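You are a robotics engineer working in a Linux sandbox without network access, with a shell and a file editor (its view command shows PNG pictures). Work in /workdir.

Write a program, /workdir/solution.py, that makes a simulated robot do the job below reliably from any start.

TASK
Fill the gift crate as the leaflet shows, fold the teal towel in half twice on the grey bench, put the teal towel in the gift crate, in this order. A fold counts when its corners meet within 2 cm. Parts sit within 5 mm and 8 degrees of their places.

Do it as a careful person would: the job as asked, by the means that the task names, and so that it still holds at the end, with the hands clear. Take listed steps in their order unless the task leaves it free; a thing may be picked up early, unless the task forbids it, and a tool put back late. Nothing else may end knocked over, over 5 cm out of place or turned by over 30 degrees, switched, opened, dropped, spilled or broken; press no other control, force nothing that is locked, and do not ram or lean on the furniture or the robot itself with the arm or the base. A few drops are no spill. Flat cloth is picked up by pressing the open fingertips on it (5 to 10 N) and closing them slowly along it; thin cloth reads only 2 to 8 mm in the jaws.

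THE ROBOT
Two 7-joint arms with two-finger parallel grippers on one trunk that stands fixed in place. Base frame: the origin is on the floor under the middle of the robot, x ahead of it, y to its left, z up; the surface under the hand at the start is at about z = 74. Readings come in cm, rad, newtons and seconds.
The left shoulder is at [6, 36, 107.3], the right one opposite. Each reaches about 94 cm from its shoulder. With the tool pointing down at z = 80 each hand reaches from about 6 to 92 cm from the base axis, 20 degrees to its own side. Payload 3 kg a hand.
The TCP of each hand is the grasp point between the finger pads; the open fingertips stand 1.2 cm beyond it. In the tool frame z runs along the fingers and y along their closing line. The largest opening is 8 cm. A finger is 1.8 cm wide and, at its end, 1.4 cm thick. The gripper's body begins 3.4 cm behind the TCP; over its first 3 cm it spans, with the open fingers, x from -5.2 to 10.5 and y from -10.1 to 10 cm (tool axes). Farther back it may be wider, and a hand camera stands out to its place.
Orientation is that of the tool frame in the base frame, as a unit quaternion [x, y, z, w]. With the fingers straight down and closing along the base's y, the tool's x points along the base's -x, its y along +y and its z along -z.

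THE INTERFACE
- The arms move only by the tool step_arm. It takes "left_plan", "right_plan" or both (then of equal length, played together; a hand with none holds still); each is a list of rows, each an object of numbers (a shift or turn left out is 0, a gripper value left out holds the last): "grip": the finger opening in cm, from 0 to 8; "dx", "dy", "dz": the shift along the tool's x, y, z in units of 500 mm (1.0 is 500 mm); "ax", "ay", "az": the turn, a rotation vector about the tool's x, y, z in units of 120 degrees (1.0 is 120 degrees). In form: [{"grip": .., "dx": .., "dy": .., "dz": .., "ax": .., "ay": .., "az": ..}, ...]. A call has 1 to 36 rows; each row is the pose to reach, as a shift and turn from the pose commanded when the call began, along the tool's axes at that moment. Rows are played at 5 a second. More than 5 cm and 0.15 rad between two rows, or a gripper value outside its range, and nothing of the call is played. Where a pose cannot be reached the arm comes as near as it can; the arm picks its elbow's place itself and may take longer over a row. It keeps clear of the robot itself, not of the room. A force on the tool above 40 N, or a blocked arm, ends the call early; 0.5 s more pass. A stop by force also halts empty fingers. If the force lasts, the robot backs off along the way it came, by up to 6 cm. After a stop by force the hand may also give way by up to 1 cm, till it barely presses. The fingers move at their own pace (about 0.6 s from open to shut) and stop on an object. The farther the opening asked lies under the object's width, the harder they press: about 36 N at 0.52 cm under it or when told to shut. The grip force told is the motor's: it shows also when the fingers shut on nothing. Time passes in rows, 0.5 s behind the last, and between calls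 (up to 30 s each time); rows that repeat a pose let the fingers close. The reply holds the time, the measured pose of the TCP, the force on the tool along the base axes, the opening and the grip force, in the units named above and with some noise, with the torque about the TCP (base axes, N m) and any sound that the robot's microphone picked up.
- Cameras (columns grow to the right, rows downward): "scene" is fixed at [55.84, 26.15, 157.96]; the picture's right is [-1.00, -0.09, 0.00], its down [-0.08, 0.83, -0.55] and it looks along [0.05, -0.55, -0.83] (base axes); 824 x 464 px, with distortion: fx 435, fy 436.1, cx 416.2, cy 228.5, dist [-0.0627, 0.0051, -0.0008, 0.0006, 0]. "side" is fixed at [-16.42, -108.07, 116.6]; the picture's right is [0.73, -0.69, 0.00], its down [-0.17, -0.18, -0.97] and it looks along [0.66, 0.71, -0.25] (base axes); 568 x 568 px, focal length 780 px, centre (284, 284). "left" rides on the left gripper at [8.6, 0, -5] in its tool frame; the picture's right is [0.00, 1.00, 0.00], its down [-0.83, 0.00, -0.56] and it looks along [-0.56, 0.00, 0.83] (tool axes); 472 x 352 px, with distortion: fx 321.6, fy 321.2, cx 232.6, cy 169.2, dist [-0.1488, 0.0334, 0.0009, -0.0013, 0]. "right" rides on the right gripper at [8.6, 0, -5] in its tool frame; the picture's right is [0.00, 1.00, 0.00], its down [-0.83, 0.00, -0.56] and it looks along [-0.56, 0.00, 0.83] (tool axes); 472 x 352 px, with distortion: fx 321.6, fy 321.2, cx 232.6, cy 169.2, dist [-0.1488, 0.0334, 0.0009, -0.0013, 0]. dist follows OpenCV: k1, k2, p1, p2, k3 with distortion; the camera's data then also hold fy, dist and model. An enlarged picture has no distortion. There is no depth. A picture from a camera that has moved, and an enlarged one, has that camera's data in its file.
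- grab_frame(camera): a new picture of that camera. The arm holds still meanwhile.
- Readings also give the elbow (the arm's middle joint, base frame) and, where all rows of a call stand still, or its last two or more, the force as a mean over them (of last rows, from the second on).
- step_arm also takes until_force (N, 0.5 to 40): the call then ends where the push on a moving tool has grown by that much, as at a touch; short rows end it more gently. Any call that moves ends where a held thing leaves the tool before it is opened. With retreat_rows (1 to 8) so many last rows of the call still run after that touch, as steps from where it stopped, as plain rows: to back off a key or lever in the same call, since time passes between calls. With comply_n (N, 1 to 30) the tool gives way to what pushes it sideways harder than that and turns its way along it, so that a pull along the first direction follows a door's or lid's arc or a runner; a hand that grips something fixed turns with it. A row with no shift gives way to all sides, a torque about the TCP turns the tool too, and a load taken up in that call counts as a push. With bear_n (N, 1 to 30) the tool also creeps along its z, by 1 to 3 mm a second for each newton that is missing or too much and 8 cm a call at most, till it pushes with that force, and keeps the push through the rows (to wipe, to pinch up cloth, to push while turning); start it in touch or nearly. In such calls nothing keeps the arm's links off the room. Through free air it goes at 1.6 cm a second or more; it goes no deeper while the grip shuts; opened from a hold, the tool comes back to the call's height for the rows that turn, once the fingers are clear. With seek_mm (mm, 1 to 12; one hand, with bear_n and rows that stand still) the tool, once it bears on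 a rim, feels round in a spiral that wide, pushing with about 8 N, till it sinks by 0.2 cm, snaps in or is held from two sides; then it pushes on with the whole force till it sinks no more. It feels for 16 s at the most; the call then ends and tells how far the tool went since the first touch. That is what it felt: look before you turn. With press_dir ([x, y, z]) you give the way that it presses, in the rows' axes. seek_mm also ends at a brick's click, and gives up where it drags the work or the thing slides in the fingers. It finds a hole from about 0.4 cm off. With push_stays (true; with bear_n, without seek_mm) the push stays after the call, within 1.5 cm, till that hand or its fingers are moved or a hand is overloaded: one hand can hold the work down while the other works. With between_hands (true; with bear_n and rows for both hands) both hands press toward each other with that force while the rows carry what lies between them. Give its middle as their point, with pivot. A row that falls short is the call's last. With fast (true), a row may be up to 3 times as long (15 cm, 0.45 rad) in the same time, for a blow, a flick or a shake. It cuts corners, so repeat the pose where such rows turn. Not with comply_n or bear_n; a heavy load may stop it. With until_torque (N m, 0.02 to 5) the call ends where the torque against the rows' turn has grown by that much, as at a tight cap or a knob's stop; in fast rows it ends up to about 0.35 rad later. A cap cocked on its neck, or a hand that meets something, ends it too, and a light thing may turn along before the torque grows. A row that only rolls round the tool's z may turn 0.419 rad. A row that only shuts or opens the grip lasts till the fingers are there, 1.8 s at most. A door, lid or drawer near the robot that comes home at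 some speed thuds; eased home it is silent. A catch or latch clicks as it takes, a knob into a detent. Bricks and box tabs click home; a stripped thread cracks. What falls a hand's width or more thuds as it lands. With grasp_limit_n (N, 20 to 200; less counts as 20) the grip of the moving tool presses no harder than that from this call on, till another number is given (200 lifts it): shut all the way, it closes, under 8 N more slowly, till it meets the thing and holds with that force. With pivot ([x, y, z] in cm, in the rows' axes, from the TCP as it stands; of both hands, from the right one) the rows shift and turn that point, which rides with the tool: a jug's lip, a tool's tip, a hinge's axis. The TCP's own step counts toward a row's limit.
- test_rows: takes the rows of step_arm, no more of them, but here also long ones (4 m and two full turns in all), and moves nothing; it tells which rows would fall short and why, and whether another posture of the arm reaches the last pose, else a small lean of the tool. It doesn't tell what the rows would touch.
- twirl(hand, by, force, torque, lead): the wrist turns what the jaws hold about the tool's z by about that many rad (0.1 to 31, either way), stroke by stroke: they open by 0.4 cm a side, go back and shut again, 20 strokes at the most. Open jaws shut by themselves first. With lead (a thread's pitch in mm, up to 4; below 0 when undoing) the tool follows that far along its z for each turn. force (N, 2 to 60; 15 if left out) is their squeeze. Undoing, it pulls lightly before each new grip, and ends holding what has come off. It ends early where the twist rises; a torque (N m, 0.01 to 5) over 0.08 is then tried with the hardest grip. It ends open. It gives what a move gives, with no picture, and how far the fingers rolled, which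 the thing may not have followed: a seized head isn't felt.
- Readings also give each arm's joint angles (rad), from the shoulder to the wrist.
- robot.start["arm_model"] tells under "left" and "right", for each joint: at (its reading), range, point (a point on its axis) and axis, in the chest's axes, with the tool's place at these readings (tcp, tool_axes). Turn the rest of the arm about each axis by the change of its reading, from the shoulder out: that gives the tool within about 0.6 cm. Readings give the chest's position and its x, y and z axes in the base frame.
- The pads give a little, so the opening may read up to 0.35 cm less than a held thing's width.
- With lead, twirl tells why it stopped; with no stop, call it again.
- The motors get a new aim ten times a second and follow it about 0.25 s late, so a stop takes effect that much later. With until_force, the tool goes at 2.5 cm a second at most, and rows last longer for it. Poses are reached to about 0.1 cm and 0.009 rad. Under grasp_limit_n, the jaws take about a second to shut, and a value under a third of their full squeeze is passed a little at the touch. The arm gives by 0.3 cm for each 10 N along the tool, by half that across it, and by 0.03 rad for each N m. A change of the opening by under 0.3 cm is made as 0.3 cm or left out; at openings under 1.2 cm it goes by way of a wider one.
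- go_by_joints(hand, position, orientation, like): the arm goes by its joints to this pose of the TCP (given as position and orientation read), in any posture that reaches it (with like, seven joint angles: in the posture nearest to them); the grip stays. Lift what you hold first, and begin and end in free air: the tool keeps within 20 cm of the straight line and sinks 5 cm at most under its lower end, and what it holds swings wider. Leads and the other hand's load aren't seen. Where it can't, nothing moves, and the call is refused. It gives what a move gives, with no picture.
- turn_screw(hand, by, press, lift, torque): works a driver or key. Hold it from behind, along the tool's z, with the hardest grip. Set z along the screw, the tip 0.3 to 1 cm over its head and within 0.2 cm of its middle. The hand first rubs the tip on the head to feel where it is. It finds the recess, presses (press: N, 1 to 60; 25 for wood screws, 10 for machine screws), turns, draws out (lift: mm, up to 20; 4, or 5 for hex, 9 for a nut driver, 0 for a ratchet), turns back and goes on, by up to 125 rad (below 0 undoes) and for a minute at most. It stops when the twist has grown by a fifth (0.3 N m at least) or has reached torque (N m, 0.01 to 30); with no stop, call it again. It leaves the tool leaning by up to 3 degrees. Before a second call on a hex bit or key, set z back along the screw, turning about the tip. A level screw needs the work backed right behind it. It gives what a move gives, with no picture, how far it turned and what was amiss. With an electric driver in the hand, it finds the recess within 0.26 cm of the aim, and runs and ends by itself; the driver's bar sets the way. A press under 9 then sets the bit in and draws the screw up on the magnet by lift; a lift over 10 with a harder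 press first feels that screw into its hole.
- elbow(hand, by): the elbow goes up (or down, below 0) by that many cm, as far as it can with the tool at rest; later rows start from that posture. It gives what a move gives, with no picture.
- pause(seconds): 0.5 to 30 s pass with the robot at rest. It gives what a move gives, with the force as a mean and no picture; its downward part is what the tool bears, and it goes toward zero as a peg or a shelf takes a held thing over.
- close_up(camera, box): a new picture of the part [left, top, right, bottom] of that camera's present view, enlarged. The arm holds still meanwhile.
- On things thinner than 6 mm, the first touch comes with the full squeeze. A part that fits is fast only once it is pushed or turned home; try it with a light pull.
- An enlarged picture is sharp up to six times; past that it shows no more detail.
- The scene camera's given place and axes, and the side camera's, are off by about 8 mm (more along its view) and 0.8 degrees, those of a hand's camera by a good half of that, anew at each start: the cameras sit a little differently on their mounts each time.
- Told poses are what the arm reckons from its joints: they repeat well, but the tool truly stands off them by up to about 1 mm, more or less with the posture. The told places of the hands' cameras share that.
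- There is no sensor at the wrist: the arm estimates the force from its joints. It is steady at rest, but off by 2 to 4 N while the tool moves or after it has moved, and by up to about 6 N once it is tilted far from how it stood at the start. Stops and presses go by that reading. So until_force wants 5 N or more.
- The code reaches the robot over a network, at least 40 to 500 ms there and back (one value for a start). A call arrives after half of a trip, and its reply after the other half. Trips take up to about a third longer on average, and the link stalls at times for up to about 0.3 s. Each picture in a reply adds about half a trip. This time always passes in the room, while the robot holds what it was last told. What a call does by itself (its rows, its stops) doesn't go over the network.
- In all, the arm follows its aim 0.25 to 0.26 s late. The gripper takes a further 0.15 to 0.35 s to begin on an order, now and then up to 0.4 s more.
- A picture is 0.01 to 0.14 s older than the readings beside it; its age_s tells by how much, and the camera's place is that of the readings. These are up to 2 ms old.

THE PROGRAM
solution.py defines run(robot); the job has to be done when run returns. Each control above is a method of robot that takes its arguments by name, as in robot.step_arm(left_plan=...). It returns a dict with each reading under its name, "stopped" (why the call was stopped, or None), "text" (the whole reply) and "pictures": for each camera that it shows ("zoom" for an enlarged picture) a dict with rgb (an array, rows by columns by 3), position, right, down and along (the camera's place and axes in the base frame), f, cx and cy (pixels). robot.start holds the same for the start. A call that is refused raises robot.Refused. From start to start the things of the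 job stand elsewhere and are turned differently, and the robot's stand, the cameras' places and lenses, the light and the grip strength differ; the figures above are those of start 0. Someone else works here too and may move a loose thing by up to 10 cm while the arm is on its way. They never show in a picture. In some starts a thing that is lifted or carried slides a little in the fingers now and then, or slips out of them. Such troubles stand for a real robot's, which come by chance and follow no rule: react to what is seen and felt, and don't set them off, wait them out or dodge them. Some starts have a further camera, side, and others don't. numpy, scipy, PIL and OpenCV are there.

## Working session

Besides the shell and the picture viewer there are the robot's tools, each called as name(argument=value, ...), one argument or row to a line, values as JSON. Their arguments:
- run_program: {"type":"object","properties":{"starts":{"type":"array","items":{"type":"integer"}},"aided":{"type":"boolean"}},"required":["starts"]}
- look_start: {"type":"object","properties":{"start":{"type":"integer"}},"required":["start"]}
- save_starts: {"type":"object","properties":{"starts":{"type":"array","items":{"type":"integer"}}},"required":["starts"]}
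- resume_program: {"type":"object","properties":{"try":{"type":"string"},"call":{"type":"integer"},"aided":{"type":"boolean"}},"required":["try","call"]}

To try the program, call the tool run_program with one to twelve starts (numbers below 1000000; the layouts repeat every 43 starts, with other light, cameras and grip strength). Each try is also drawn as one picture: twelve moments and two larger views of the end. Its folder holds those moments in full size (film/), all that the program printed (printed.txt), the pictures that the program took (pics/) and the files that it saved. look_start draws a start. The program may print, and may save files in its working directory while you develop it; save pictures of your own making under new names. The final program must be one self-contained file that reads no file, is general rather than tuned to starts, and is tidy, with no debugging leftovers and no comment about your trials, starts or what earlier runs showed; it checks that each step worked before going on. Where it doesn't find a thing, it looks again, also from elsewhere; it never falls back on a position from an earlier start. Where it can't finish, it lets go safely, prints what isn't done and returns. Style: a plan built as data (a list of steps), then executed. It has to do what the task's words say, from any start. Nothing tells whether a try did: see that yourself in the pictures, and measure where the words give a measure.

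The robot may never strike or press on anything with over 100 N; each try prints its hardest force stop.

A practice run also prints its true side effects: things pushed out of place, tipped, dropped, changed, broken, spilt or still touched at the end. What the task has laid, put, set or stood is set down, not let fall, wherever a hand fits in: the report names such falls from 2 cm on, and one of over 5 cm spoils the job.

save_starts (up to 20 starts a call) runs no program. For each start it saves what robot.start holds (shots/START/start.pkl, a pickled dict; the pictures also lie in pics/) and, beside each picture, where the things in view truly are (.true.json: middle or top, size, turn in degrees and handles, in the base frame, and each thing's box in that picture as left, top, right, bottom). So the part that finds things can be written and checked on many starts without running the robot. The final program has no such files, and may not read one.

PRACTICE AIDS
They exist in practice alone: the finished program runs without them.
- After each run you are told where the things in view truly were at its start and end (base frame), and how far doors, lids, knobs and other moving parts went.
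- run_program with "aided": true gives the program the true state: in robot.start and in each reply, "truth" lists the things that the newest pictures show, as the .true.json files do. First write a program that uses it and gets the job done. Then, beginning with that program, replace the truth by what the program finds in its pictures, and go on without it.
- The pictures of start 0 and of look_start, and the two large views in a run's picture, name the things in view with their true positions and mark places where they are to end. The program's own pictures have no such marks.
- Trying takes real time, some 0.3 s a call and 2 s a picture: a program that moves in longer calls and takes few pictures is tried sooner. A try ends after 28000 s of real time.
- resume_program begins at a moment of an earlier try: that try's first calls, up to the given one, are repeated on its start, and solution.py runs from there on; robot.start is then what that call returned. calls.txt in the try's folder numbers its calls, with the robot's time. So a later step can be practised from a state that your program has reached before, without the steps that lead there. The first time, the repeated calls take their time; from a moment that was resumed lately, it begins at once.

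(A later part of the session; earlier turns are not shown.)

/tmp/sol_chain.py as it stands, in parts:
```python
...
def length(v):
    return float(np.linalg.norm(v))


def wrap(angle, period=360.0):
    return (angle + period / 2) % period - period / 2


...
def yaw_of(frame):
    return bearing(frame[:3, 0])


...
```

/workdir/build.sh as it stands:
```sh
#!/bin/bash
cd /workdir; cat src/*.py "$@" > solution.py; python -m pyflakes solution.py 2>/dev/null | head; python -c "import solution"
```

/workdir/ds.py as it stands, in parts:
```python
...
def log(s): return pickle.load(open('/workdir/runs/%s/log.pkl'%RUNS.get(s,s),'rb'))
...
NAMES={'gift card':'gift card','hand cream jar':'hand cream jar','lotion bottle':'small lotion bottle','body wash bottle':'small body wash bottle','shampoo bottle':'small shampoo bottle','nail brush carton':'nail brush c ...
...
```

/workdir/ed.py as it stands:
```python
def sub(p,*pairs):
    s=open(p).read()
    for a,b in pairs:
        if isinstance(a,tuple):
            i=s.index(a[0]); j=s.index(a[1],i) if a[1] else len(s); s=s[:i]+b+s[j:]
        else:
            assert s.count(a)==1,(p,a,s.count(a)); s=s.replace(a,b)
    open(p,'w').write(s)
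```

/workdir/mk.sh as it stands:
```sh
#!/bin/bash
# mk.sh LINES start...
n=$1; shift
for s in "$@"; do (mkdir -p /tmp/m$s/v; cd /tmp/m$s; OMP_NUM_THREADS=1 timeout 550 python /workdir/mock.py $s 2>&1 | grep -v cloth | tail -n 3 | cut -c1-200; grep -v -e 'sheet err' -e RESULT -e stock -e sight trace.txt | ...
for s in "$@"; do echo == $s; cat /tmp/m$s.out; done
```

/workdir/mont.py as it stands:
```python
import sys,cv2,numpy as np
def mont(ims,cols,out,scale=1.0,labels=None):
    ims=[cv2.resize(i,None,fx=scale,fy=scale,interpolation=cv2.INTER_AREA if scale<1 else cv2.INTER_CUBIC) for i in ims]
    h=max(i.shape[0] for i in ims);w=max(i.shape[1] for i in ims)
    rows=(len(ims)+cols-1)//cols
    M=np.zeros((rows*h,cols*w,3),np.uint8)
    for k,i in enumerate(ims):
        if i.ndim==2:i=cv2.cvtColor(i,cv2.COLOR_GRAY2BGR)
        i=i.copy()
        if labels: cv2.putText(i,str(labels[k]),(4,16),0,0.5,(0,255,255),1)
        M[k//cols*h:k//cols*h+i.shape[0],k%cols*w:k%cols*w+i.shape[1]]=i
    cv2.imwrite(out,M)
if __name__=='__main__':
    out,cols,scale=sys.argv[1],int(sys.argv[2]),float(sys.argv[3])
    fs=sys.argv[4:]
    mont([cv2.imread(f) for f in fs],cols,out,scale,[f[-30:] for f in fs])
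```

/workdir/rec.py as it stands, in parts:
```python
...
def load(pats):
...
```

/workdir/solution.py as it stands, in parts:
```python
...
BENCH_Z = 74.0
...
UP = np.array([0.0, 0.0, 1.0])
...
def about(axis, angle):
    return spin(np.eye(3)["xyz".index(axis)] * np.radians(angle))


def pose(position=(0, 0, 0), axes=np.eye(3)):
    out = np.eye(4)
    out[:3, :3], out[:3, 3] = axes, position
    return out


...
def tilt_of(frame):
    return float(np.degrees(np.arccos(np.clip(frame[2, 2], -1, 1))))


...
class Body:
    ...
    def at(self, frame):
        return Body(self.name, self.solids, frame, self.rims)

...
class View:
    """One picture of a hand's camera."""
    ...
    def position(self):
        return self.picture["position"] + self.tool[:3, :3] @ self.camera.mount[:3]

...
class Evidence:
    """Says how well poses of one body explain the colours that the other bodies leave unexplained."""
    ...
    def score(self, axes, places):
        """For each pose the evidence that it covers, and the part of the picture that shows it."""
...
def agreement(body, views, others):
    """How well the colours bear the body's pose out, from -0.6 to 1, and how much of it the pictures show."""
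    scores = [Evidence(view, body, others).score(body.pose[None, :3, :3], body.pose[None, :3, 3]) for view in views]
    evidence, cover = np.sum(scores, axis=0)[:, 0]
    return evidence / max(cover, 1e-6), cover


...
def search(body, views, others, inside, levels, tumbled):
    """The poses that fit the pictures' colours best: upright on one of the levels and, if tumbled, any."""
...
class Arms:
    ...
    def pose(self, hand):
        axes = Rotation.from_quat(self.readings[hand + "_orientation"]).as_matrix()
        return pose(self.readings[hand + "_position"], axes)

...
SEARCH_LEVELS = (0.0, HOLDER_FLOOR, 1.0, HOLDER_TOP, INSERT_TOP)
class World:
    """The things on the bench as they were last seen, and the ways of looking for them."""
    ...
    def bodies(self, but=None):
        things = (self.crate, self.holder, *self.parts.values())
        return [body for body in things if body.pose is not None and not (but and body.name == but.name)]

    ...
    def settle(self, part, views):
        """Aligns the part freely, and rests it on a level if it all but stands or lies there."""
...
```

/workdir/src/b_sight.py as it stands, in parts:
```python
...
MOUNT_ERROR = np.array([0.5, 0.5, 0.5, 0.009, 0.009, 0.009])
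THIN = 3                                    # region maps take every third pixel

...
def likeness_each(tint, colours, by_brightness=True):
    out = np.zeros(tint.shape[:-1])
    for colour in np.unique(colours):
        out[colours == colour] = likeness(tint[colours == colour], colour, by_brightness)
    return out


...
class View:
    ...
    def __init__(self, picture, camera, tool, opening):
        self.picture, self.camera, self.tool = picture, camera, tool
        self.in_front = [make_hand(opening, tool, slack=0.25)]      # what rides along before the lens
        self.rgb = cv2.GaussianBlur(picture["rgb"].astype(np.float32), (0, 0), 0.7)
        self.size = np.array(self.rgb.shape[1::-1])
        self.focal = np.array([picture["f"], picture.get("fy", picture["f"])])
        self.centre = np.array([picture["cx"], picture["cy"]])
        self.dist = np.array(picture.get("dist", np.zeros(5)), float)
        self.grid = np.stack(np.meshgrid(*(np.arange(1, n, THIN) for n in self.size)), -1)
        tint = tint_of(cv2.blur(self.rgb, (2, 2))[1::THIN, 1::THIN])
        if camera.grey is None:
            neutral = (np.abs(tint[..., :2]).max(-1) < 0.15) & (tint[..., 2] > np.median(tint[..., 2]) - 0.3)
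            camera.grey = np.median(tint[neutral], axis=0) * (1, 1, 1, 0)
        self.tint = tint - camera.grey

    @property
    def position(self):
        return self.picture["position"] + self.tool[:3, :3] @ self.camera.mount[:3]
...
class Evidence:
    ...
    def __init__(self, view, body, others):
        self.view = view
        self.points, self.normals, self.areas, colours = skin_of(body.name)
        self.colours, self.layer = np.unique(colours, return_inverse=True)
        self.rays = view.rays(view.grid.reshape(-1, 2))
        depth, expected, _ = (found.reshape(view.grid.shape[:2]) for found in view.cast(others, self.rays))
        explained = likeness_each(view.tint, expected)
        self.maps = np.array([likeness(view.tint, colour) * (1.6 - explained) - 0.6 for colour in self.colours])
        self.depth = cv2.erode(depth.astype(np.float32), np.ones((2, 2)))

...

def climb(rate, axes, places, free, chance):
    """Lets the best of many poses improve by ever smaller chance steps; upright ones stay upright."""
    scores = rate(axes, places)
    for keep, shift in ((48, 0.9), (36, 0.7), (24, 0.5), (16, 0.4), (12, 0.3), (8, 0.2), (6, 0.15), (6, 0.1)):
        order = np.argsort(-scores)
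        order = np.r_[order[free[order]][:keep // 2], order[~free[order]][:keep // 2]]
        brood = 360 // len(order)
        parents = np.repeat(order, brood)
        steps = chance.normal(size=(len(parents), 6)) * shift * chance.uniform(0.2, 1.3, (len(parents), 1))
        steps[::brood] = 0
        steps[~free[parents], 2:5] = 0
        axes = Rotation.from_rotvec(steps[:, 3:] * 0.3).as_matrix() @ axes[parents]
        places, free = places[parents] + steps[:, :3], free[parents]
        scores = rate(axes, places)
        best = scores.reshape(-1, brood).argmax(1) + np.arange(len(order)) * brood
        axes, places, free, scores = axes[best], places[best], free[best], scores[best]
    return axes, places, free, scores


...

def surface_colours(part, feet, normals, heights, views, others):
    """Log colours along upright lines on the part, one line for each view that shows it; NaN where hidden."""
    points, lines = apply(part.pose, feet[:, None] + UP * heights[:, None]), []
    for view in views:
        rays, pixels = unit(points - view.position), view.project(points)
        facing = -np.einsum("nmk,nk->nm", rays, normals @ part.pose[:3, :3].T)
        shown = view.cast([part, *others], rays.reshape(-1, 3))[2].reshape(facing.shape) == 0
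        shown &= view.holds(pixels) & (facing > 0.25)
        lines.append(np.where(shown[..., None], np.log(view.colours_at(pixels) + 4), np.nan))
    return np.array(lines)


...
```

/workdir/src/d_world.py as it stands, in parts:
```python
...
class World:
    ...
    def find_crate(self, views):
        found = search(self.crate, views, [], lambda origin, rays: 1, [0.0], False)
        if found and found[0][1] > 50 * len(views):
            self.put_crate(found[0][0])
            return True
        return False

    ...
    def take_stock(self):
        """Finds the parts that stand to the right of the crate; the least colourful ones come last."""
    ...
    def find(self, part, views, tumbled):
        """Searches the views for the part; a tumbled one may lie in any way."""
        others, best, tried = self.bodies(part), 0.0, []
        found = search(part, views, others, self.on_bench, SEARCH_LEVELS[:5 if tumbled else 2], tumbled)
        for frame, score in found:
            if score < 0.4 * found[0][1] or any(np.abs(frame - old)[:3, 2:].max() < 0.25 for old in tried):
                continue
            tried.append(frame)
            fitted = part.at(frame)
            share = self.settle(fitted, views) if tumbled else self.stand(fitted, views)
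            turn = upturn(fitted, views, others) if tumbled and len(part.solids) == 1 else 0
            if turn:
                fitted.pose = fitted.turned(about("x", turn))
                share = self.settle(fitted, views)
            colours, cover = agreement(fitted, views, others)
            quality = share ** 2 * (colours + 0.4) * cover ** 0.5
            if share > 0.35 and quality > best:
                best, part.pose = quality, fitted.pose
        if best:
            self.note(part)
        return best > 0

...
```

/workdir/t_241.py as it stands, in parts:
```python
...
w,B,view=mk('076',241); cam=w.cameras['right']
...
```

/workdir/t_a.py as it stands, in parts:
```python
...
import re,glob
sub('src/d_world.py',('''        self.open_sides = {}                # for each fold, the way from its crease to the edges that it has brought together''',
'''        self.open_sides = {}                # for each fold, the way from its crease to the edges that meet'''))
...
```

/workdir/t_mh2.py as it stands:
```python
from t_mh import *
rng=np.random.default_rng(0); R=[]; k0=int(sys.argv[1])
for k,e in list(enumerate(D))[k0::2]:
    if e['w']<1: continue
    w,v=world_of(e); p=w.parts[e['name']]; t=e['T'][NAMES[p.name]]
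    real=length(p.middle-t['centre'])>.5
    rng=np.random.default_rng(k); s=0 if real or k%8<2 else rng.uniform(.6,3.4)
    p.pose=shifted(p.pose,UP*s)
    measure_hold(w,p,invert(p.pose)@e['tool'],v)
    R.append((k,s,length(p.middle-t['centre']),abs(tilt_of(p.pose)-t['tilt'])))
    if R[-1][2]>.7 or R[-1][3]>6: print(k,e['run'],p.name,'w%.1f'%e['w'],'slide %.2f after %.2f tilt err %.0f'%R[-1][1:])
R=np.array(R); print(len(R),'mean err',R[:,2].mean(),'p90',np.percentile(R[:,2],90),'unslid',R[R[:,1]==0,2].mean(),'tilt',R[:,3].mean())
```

```bash
cd /workdir && grep "030_start100\|054_start11" /tmp/a1; python - <<'EOF'
import pickle,numpy as np
from mont import mont
L=pickle.load(open('runs/030_start100/log.pkl','rb')); M=pickle.load(open('runs/054_start11/log.pkl','rb'))
mont([np.ascontiguousarray(e['pic']['rgb'][...,::-1]) for e in L[23:26]+L[29:32]+M[37:40]],3,'v/a.png',.9)
print([ (k,t['centre'],t['tilt']) for e in L[23:32:4] for k,t in e['T'].items() if 'wash' in k], L[23]['poses']['gift crate'][:3,3])
EOF
```

```text
030_start100 16 lotion bottle True 0.1 1 
030_start100 23 body wash bottle True 19.6 18 BAD
030_start100 26 body wash bottle True 0.2 0 
030_start100 29 body wash bottle True 18.4 2 BAD
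030_start100 32 body wash bottle True 0.1 0 
030_start100 35 body wash bottle True 0.3 0 
030_start100 38 body wash bottle True 0.1 0 
054_start11 27 lotion bottle True 0.1 0 
054_start11 37 lotion bottle False 3.0 0 BAD
054_start11 40 lotion bottle True 0.5 0 
054_start11 43 lotion bottle True 0.1 0 
[('small body wash bottle', [51.0, -30.9, 76.2], 90), ('small body wash bottle', [51.0, -30.9, 76.2], 90), ('small body wash bottle', [51.0, -30.9, 76.2], 90)] [ 55.67727307 -24.72538713  74.00000431]
```

View /workdir/v/a.png

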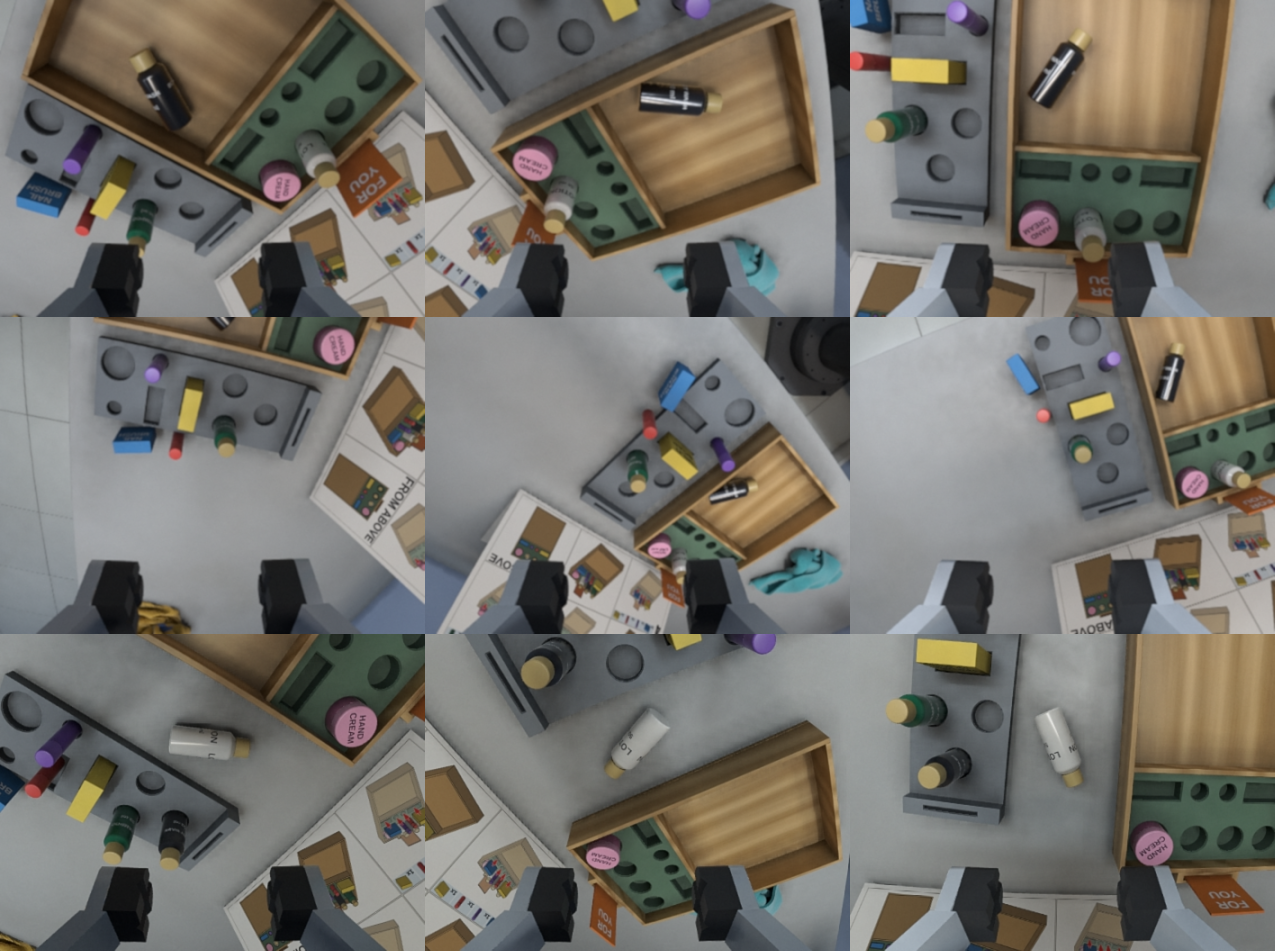

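```bash
cd /workdir && cat > t_loc2.py <<'EOF'
import pickle,numpy as np,cv2
from solution import *
from ds import NAMES
np.set_printoptions(suppress=True,precision=1,linewidth=170)
class A: pass
ims=[]
for run,i,n in (('030_start100',23,'body wash bottle'),('030_start100',29,'body wash bottle'),('054_start11',37,'lotion bottle')):
    L=pickle.load(open(f'runs/{run}/log.pkl','rb')); E=L[i:i+3]; e=E[-1]; w=World(A()); w.packer=e['cam']; c=w.cameras[e['cam']]; c.mount=e['mount']
    first=next(x for x in L if x['cam']==e['cam']); View(first['pic'],c,first['tool'],8)
    for b in (w.crate,w.holder,*w.parts.values()): b.pose=e['poses'].get(b.name)
    V=[View(x['pic'],c,x['tool'],x['w']) for x in E]; p=w.parts[n]; O=w.bodies(p); t=e['T'][NAMES[n]]; print(run,i,t['centre'],t['yaw'],t['tilt'])
    for f,s in search(p,V,O,w.on_bench,SEARCH_LEVELS,True):
        q=p.at(f); sh=w.settle(q,V); print('  ',p.at(f).middle,round(tilt_of(f)),'%.1f'%s,'->',q.middle,round(tilt_of(q.pose)),'share %.2f col %.2f cover %.3f'%(sh,*agreement(q,V,O)))
    best=[]
    for yaw in range(0,360,10):
        q=p.at(pose(t['centre'],about('z',yaw)@about('y',90))@pose(-UP*4.4)); best.append((sum(Evidence(v,p,O).score(q.pose[None,:3,:3],q.pose[None,:3,3])[0][0]*(v.position[2]-78)**2 for v in V) if yaw%10==0 else 0,yaw,q))
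    s,yaw,q=max(best,key=lambda b:b[0]); sh=w.settle(q,V); print('  true %.1f'%s,yaw,'share %.2f col %.2f cover %.3f'%(sh,*agreement(q,V,O)))
    for v in V:
        m=Evidence(v,p,O).maps; ims.append(cv2.resize((np.clip(np.dstack([m[0],m[1],m[1]*0]),0,1)*255).astype(np.uint8),None,fx=3,fy=3,interpolation=0))
from mont import mont
mont(ims,3,'v/a.png',.9)
EOF
python t_loc2.py
```

```text
030_start100 23 [51.0, -30.9, 76.2] 60.0 90
   [ 69.4 -30.9  75.8] 95 3.3 -> [ 69.2 -30.8  76.5] 90 share 0.18 col 0.12 cover 0.012
   [ 70.5 -26.8  76.2] 109 3.0 -> [ 70.1 -26.8  76.2] 108 share 0.72 col 0.12 cover 0.012
   [ 72.  -26.6  76.7] 96 3.0 -> [ 71.9 -26.5  76.6] 96 share 0.36 col 0.24 cover 0.012
   [ 68.6 -26.1  78.4] 0 0.7 -> [ 68.2 -26.4  79. ] 0 share 0.91 col -0.29 cover 0.021
   [ 68.9 -26.3  78.4] 0 0.6 -> [ 68.3 -26.4  79. ] 0 share 0.82 col -0.28 cover 0.019
   [ 68.9 -25.8  78.8] 0 0.4 -> [ 68.2 -26.4  79. ] 0 share 0.86 col -0.35 cover 0.023
  true 19.8 150 share 0.53 col 0.32 cover 0.081
030_start100 29 [51.0, -30.9, 76.2] 60.0 90
   [ 69.5 -30.4  77.2] 87 5.2 -> [ 69.4 -30.9  77. ] 88 share 0.35 col 0.18 cover 0.005
   [ 69.2 -26.9  77.8] 59 1.8 -> [ 69.  -27.2  77.5] 59 share 0.30 col 0.10 cover 0.005
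   [ 71.6 -24.4  76.9] 73 1.7 -> [ 71.5 -24.3  76.9] 73 share 0.12 col 0.46 cover 0.002
   [ 68.6 -25.6  79.4] 0 0.7 -> [ 68.2 -26.3  79.4] 0 share 0.69 col -0.43 cover 0.006
   [ 68.9 -25.4  78.8] 0 0.7 -> [ 68.5 -26.   79. ] 0 share 0.90 col -0.03 cover 0.000
   [ 68.7 -26.2  78.8] 0 0.4 -> [ 68.2 -26.3  79.4] 0 share 0.79 col -0.43 cover 0.006
  true 1.9 160 share 0.63 col 0.01 cover 0.019
054_start11 37 [65.5, -27.6, 75.6] -61.0 90
   [ 72.1 -25.1  77.5] 110 7.7 -> [ 72.  -25.   77.3] 108 share 0.28 col 0.13 cover 0.074
   [ 71.8 -23.6  76.1] 100 6.2 -> [ 71.6 -23.8  76.4] 103 share 0.32 col 0.05 cover 0.070
   [ 72.1 -25.8  78.5] 130 5.7 -> [ 71.8 -25.8  78.6] 129 share 0.21 col 0.08 cover 0.081
   [ 62.9 -43.5  78.4] 0 0.4 -> [ 62.9 -43.5  78.4] 2 share 0.09 col -0.02 cover 0.002
   [ 63.  -43.4  78.4] 0 0.3 -> [ 62.9 -43.4  78.4] 3 share 0.18 col 0.20 cover 0.001
   [ 63.1 -43.4  78.4] 0 0.3 -> [ 63.  -42.8  78.8] 0 share 0.38 col -0.42 cover 0.024
  true 4.9 30 share 0.75 col 0.08 cover 0.077
```

```bash
cd /workdir && cp -r src bak/src15b && python - <<'EOF'
from ed import sub
sub('src/b_sight.py',
('''        self.tint = tint - camera.grey
''','''        self.tint = tint - camera.grey
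        level = np.clip(100 * self.tint[..., 2] + 150, 0, 255).astype(np.uint8)
        self.glow = np.clip((level - cv2.medianBlur(level, 31).astype(float) - 6) / 10, 0, 1)   # brighter than around
'''),
('''        explained = likeness_each(view.tint, expected)
''','''        explained = likeness_each(view.tint, expected) * (1 - view.glow * (expected == "bench"))
'''),
(('def climb(','def surface_colours('),
'''def climb(rate, axes, places, kinds, chance):
    """Lets the best poses of each kind improve by ever smaller chance steps; those on a level stay there."""
    scores = rate(axes, places)
    for keep, shift in ((24, 0.9), (18, 0.7), (12, 0.5), (8, 0.4), (6, 0.3), (4, 0.2), (3, 0.15), (3, 0.1)):
        order = np.argsort(-scores)
        order = np.concatenate([order[kinds[order] == kind][:keep] for kind in np.unique(kinds)])
        brood = 180 * max(2, len(np.unique(kinds))) // len(order)
        parents = np.repeat(order, brood)
        steps = chance.normal(size=(len(parents), 6)) * shift * chance.uniform(0.2, 1.3, (len(parents), 1))
        steps[::brood] = 0
        steps[kinds[parents] != ASKEW, 2:5] = 0
        axes = Rotation.from_rotvec(steps[:, 3:] * 0.3).as_matrix() @ axes[parents]
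        places, kinds = places[parents] + steps[:, :3], kinds[parents]
        scores = rate(axes, places)
        best = scores.reshape(-1, brood).argmax(1) + np.arange(len(order)) * brood
        axes, places, kinds, scores = axes[best], places[best], kinds[best], scores[best]
    return axes, places, scores


def search(body, views, others, inside, levels, tumbled):
    """The poses that fit the pictures' colours best: upright on one of the levels and, if tumbled, any."""
    chance, lift = np.random.default_rng(0), UP * body.height / 2
    evidence = [Evidence(view, body, others) for view in views]
    sides = np.array([about("y", 90) @ about("z", turn) for turn in (0, 90)])

    def underside(turns):
        return (turns[:, 2] @ (evidence[0].points - lift).T).min(1)

    seeds = []
    for item in evidence:
        rays, spots = item.seeds((4500 if tumbled else 900) // len(views), chance, inside, tumbled)
        count = len(rays)
        if count:
            kinds = chance.choice([UPRIGHT, LYING, ASKEW], count, p=(0.15, 0.45, 0.4) if tumbled else (1, 0, 0))
            turns = Rotation.from_rotvec(UP * chance.uniform(0, 2 * np.pi, (count, 1))).as_matrix()
            turns[kinds == LYING] = (turns @ chance.choice(sides, count))[kinds == LYING]
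            turns[kinds == ASKEW] = Rotation.from_quat(chance.normal(size=(count, 4))).as_matrix()[kinds == ASKEW]
            spots = np.einsum("mij,mj->mi", turns, spots - lift)
            z = np.where(kinds == ASKEW, 9.0 * chance.random(count) ** 1.5,
                         chance.choice(levels, count) + spots[:, 2] - underside(turns))
            hits = item.view.position + rays * ((BENCH_Z + z - item.view.position[2]) / rays[:, 2])[:, None]
            seeds.append((turns, hits - spots, kinds))
    if not seeds:
        return []
    nearness = [(view.position[2] - BENCH_Z - 4) ** 2 for view in views]

    def rate(turns, centres):
        total = sum(item.score(turns, centres - turns @ lift)[0] * weight for item, weight in zip(evidence, nearness))
        return total - 20 * np.maximum(BENCH_Z - 0.1 - centres[:, 2] - underside(turns), 0)

    axes, middles, scores = climb(rate, *map(np.concatenate, zip(*seeds)), chance)
    return [(pose(middles[k] - axes[k] @ lift, axes[k]), scores[k]) for k in np.argsort(-scores) if scores[k] > 0]


'''),
('''THIN = 3  ''','''UPRIGHT, LYING, ASKEW = range(3)
THIN = 3  '''))
sub('src/d_world.py',
('''            if share > 0.35 and quality > best:
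''','''            if share > 0.35 and colours > -0.2 and quality > best:
'''))
EOF
./build.sh; awk 'length>120' solution.py; python t_loc2.py;  python t_241.py | sed '/--- tints/,$d' | grep -E "^True|^False"
```

```text
030_start100 23 [51.0, -30.9, 76.2] 60.0 90
   [ 51.  -30.8  76. ] 90 25.4 -> [ 51.  -30.9  76. ] 90 share 0.53 col 0.32 cover 0.081
   [ 51.1 -30.8  76.6] 90 23.5 -> [ 51.  -30.9  76.1] 90 share 0.52 col 0.32 cover 0.082
   [ 51.  -30.8  76.6] 81 22.8 -> [ 51.  -30.9  76. ] 90 share 0.52 col 0.33 cover 0.081
   [ 51.2 -30.6  76.6] 90 21.2 -> [ 51.  -30.9  76. ] 90 share 0.53 col 0.25 cover 0.081
   [ 51.1 -30.5  77.1] 79 18.8 -> [ 51.  -30.9  76.1] 90 share 0.54 col 0.34 cover 0.082
   [ 50.9 -30.6  77.5] 124 13.4 -> [ 50.9 -30.8  76.1] 90 share 0.45 col 0.32 cover 0.082
   [ 68.6 -26.4  78.4] 0 1.2 -> [ 68.3 -26.4  79. ] 0 share 0.91 col -0.39 cover 0.023
   [ 68.5 -26.1  78.8] 0 0.9 -> [ 68.3 -26.4  79. ] 0 share 0.89 col -0.25 cover 0.019
   [ 68.4 -25.8  78.8] 0 0.7 -> [ 68.3 -26.4  79. ] 0 share 0.86 col -0.39 cover 0.021
  true 19.8 150 share 0.53 col 0.32 cover 0.081
030_start100 29 [51.0, -30.9, 76.2] 60.0 90
   [ 71.  -30.6  76. ] 90 3.8 -> [ 70.9 -30.6  76.1] 90 share 0.00 col 0.70 cover 0.003
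   [ 69.9 -31.1  76.6] 90 3.0 -> [ 70.  -31.   76.6] 90 share 0.12 col 0.25 cover 0.005
   [ 70.7 -27.4  76. ] 90 2.9 -> [ 70.7 -27.4  76.2] 90 share 0.00 col 0.15 cover 0.003
   [ 69.8 -28.   75.9] 101 2.0 -> [ 70.5 -27.5  76.1] 90 share 0.13 col 0.02 cover 0.003
   [ 72.3 -24.8  76. ] 99 1.2 -> [ 72.3 -24.8  76.2] 90 share 0.00 col 0.20 cover 0.001
   [ 68.5 -25.7  79.4] 0 0.8 -> [ 68.2 -26.3  79.4] 0 share 0.75 col -0.42 cover 0.005
   [ 68.5 -25.7  79.4] 0 0.7 -> [ 68.4 -26.2  79.4] 0 share 0.75 col -0.29 cover 0.004
   [ 71.5 -17.2  83.1] 138 0.6 -> [ 71.5 -17.2  83.1] 138 share 0.00 col 0.81 cover 0.000
   [ 68.6 -25.1  78.4] 0 0.4 -> [ 68.6 -25.5  79. ] 0 share 0.26 col -0.42 cover 0.000
  true 1.9 160 share 0.63 col 0.01 cover 0.019
054_start11 37 [65.5, -27.6, 75.6] -61.0 90
   [ 65.2 -27.7  76.6] 94 45.5 -> [ 65.5 -27.7  75.7] 90 share 0.74 col 0.65 cover 0.077
   [ 65.4 -27.7  76.6] 90 44.4 -> [ 65.5 -27.7  75.6] 90 share 0.74 col 0.66 cover 0.077
   [ 65.5 -28.1  76. ] 90 44.1 -> [ 65.5 -27.7  75.7] 90 share 0.75 col 0.65 cover 0.077
   [ 65.4 -27.8  76.6] 90 43.8 -> [ 65.5 -27.7  75.7] 90 share 0.75 col 0.65 cover 0.077
   [ 65.  -28.1  77.6] 107 43.8 -> [ 65.3 -28.1  76.5] 106 share 0.52 col 0.61 cover 0.082
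   [ 65.3 -28.   76.1] 94 43.3 -> [ 65.5 -27.7  75.7] 90 share 0.75 col 0.66 cover 0.077
   [ 66.2 -28.   78.8] 0 6.3 -> [ 65.9 -27.6  78.4] 0 share 0.29 col 0.05 cover 0.062
   [ 65.2 -28.4  78.8] 0 5.9 -> [ 64.9 -28.1  78.4] 0 share 0.24 col 0.07 cover 0.061
   [ 63.8 -29.1  79.4] 0 5.6 -> [ 63.6 -28.9  79.5] 9 share 0.35 col 0.09 cover 0.072
  true 38.0 30 share 0.75 col 0.65 cover 0.077
True [ 56.  -16.5  76.1] 89.9999997892102
True [ 55.98 -16.74  77.24] 119.50062974539222
True [ 55.99 -16.46  76.17] 90.0000022132453
True [ 56.   -16.51  76.12] 89.99999619210227
```

```bash
cd /workdir && cat > t_stock.py <<'EOF'
import pickle,glob,sys,importlib,numpy as np,time
from ds import NAMES
S=importlib.import_module(sys.argv[1]); np.set_printoptions(suppress=True,precision=1,linewidth=170)
class A: pass
n=0;t0=time.time()
for f in sorted(glob.glob('runs/029_*/log.pkl')+glob.glob('runs/030_*/log.pkl')+glob.glob('runs/054_*/log.pkl')+glob.glob('runs/073_*/log.pkl'))[int(sys.argv[2])::int(sys.argv[3])]:
    L=pickle.load(open(f,'rb')); k=next(i for i,e in enumerate(L) if len(e['poses'])>5); E=L[k-2:k]; e=E[-1]
    w=S.World(A()); w.packer=e['cam']; c=w.cameras[e['cam']]
    F=[S.View(x['pic'],w.cameras[x['cam']],x['tool'],8) for x in L[:2]]
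    ok=w.find_crate(F); de=S.length((w.crate.pose-e['poses']['gift crate'])[:2,3]) if ok else 99; dy=abs(S.wrap(S.yaw_of(w.crate.pose)-S.yaw_of(e['poses']['gift crate']))) if ok else 0
    if de>2.5 or dy>8: print(f[5:-8],'crate',de,dy)
    c.mount=e['mount']; w.crate.pose=e['poses']['gift crate']
    V=[S.View(x['pic'],c,x['tool'],x['w']) for x in E]; w.look_around=lambda *a:V; w.locate=lambda p:print(f[5:-8],'needs locate',p.name)
    w.take_stock(); T={}
    for x in L[:k]: T.update(x['T'])
    for nm,p in w.parts.items():
        if p.pose is not None and NAMES[nm] in T and S.length(p.middle-T[NAMES[nm]]['centre'])>.5: print(f[5:-8],nm,p.middle-T[NAMES[nm]]['centre'])
    n+=1
print(n,'starts',time.time()-t0)
EOF
export OMP_NUM_THREADS=1 OPENBLAS_NUM_THREADS=1; python t_stock.py solution 0 2 > /tmp/a0 2>&1 & python t_stock.py solution 1 2 > /tmp/a1 2>&1; wait; cat /tmp/a0 /tmp/a1
```

```text
073_start146 needs locate gift card
19 starts 63.18879151344299
19 starts 58.35993719100952
```

```bash
cd /workdir && export OMP_NUM_THREADS=1 OPENBLAS_NUM_THREADS=1; python t_loc.py solution > /tmp/b1 2>&1 & (python t_mh2.py 0; python t_mh2.py 1) > /tmp/b0 2>&1; wait; grep BAD /tmp/b1; wc -l /tmp/b1; cat /tmp/b0
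```

```text
030_start100 29 body wash bottle False 0.3 0 BAD
53 /tmp/b1
24 054_start17 hand cream jar w4.2 slide 0.00 after 0.33 tilt err 9
28 054_start17 body wash bottle w3.1 slide 2.99 after 3.05 tilt err 0
46 054_start21 body wash bottle w3.1 slide 3.14 after 3.17 tilt err 0
56 054_start23 body wash bottle w3.1 slide 0.00 after 0.80 tilt err 17
60 054_start23 scent roller w1.8 slide 1.51 after 0.89 tilt err 0
74 054_start36 body wash bottle w3.1 slide 3.10 after 2.72 tilt err 1
136 073_start146 hand cream jar w4.2 slide 0.00 after 0.25 tilt err 10
140 073_start146 shampoo bottle w3.1 slide 2.47 after 2.49 tilt err 0
148 073_start150 body wash bottle w3.1 slide 2.38 after 2.21 tilt err 0
156 073_start152 lotion bottle w3.1 slide 0.99 after 0.97 tilt err 0
166 073_start157 body wash bottle w3.1 slide 2.61 after 2.15 tilt err 0
202 073_start169 body wash bottle w3.1 slide 1.57 after 1.68 tilt err 0
103 mean err 0.3626875030180982 p90 0.5514317774443757 unslid 0.18688317838515267 tilt 0.8649565522970294
29 054_start17 shampoo bottle w3.1 slide 0.74 after 0.75 tilt err 0
37 054_start18 body wash bottle w3.1 slide 2.57 after 2.27 tilt err 0
55 054_start23 body wash bottle w3.1 slide 2.93 after 2.94 tilt err 7
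83 054_start5 body wash bottle w3.1 slide 1.49 after 1.45 tilt err 1
111 073_start133 body wash bottle w3.1 slide 1.03 after 1.27 tilt err 0
137 073_start146 hand cream jar w4.2 slide 0.00 after 0.57 tilt err 11
139 073_start146 body wash bottle w3.1 slide 1.77 after 1.05 tilt err 5
143 073_start146 scent roller w1.8 slide 1.76 after 0.75 tilt err 1
157 073_start152 body wash bottle w3.2 slide 1.34 after 1.20 tilt err 17
175 073_start158 body wash bottle w3.1 slide 2.18 after 1.73 tilt err 27
104 mean err 0.29177605576431276 p90 0.4894503268191927 unslid 0.16632860956494988 tilt 1.1624821474418932
```

```bash
cd /workdir && cat build.sh && ls
```

```text
#!/bin/bash
cd /workdir; cat src/*.py "$@" > solution.py; python -m pyflakes solution.py 2>/dev/null | head; python -c "import solution"
all2.py
bak
bias.py
build.sh
chain.py
col.py
col2.py
dev
ds.py
ed.py
f1.py
geo0.py
geo1.py
geo2.py
held.pkl
held.py
land.py
last.sh
log.pkl
lp.py
lv.py
mk.sh
mklab.py
mock.py
mont.py
mp.py
off.py
old_sol.py
pics
pk.py
qs.py
rec.py
reg.py
reg1.py
reg3.py
res.py
runs
rw.py
shots
solution.py
src
st.py
st2.py
start0
sums.py
t_225.py
t_225b.py
t_238.py
t_240.py
t_241.py
t_a.py
t_bk.py
t_c.py
t_cal.py
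t_cr.py
t_cr2.py
t_f.py
t_g.py
t_h.py
t_i.py
t_j.py
t_k.py
t_l.py
t_loc.py
t_loc2.py
t_m.py
t_mh.py
t_mh2.py
t_mh3.py
t_mh4.py
t_n.py
t_out.py
t_p.py
t_s.py
t_stock.py
t_u.py
t_u2.py
t_u3.py
t_u4.py
t_v.py
t_w.py
tr.py
tr.sh
trace.txt
tt.sh
tv.py
v
var.sh
zm.py
zm2.py
zm3.py
zv.py
```

```bash
cd /workdir && ./build.sh dev/hook.py dev/towel.py && time ./mk.sh 200 0 17 | grep -iE "error|Traceback|line |Trouble|carried|SPOILED"; ./build.sh; awk 'length>120' solution.py | wc -l; wc -l solution.py
```

```text
Trouble: the lip balm cannot be brought into its place.
Trouble: the hand cream jar cannot be brought into its place.
0
2563 solution.py
real	3m59.579s
user	7m13.875s
sys	0m3.712s
```

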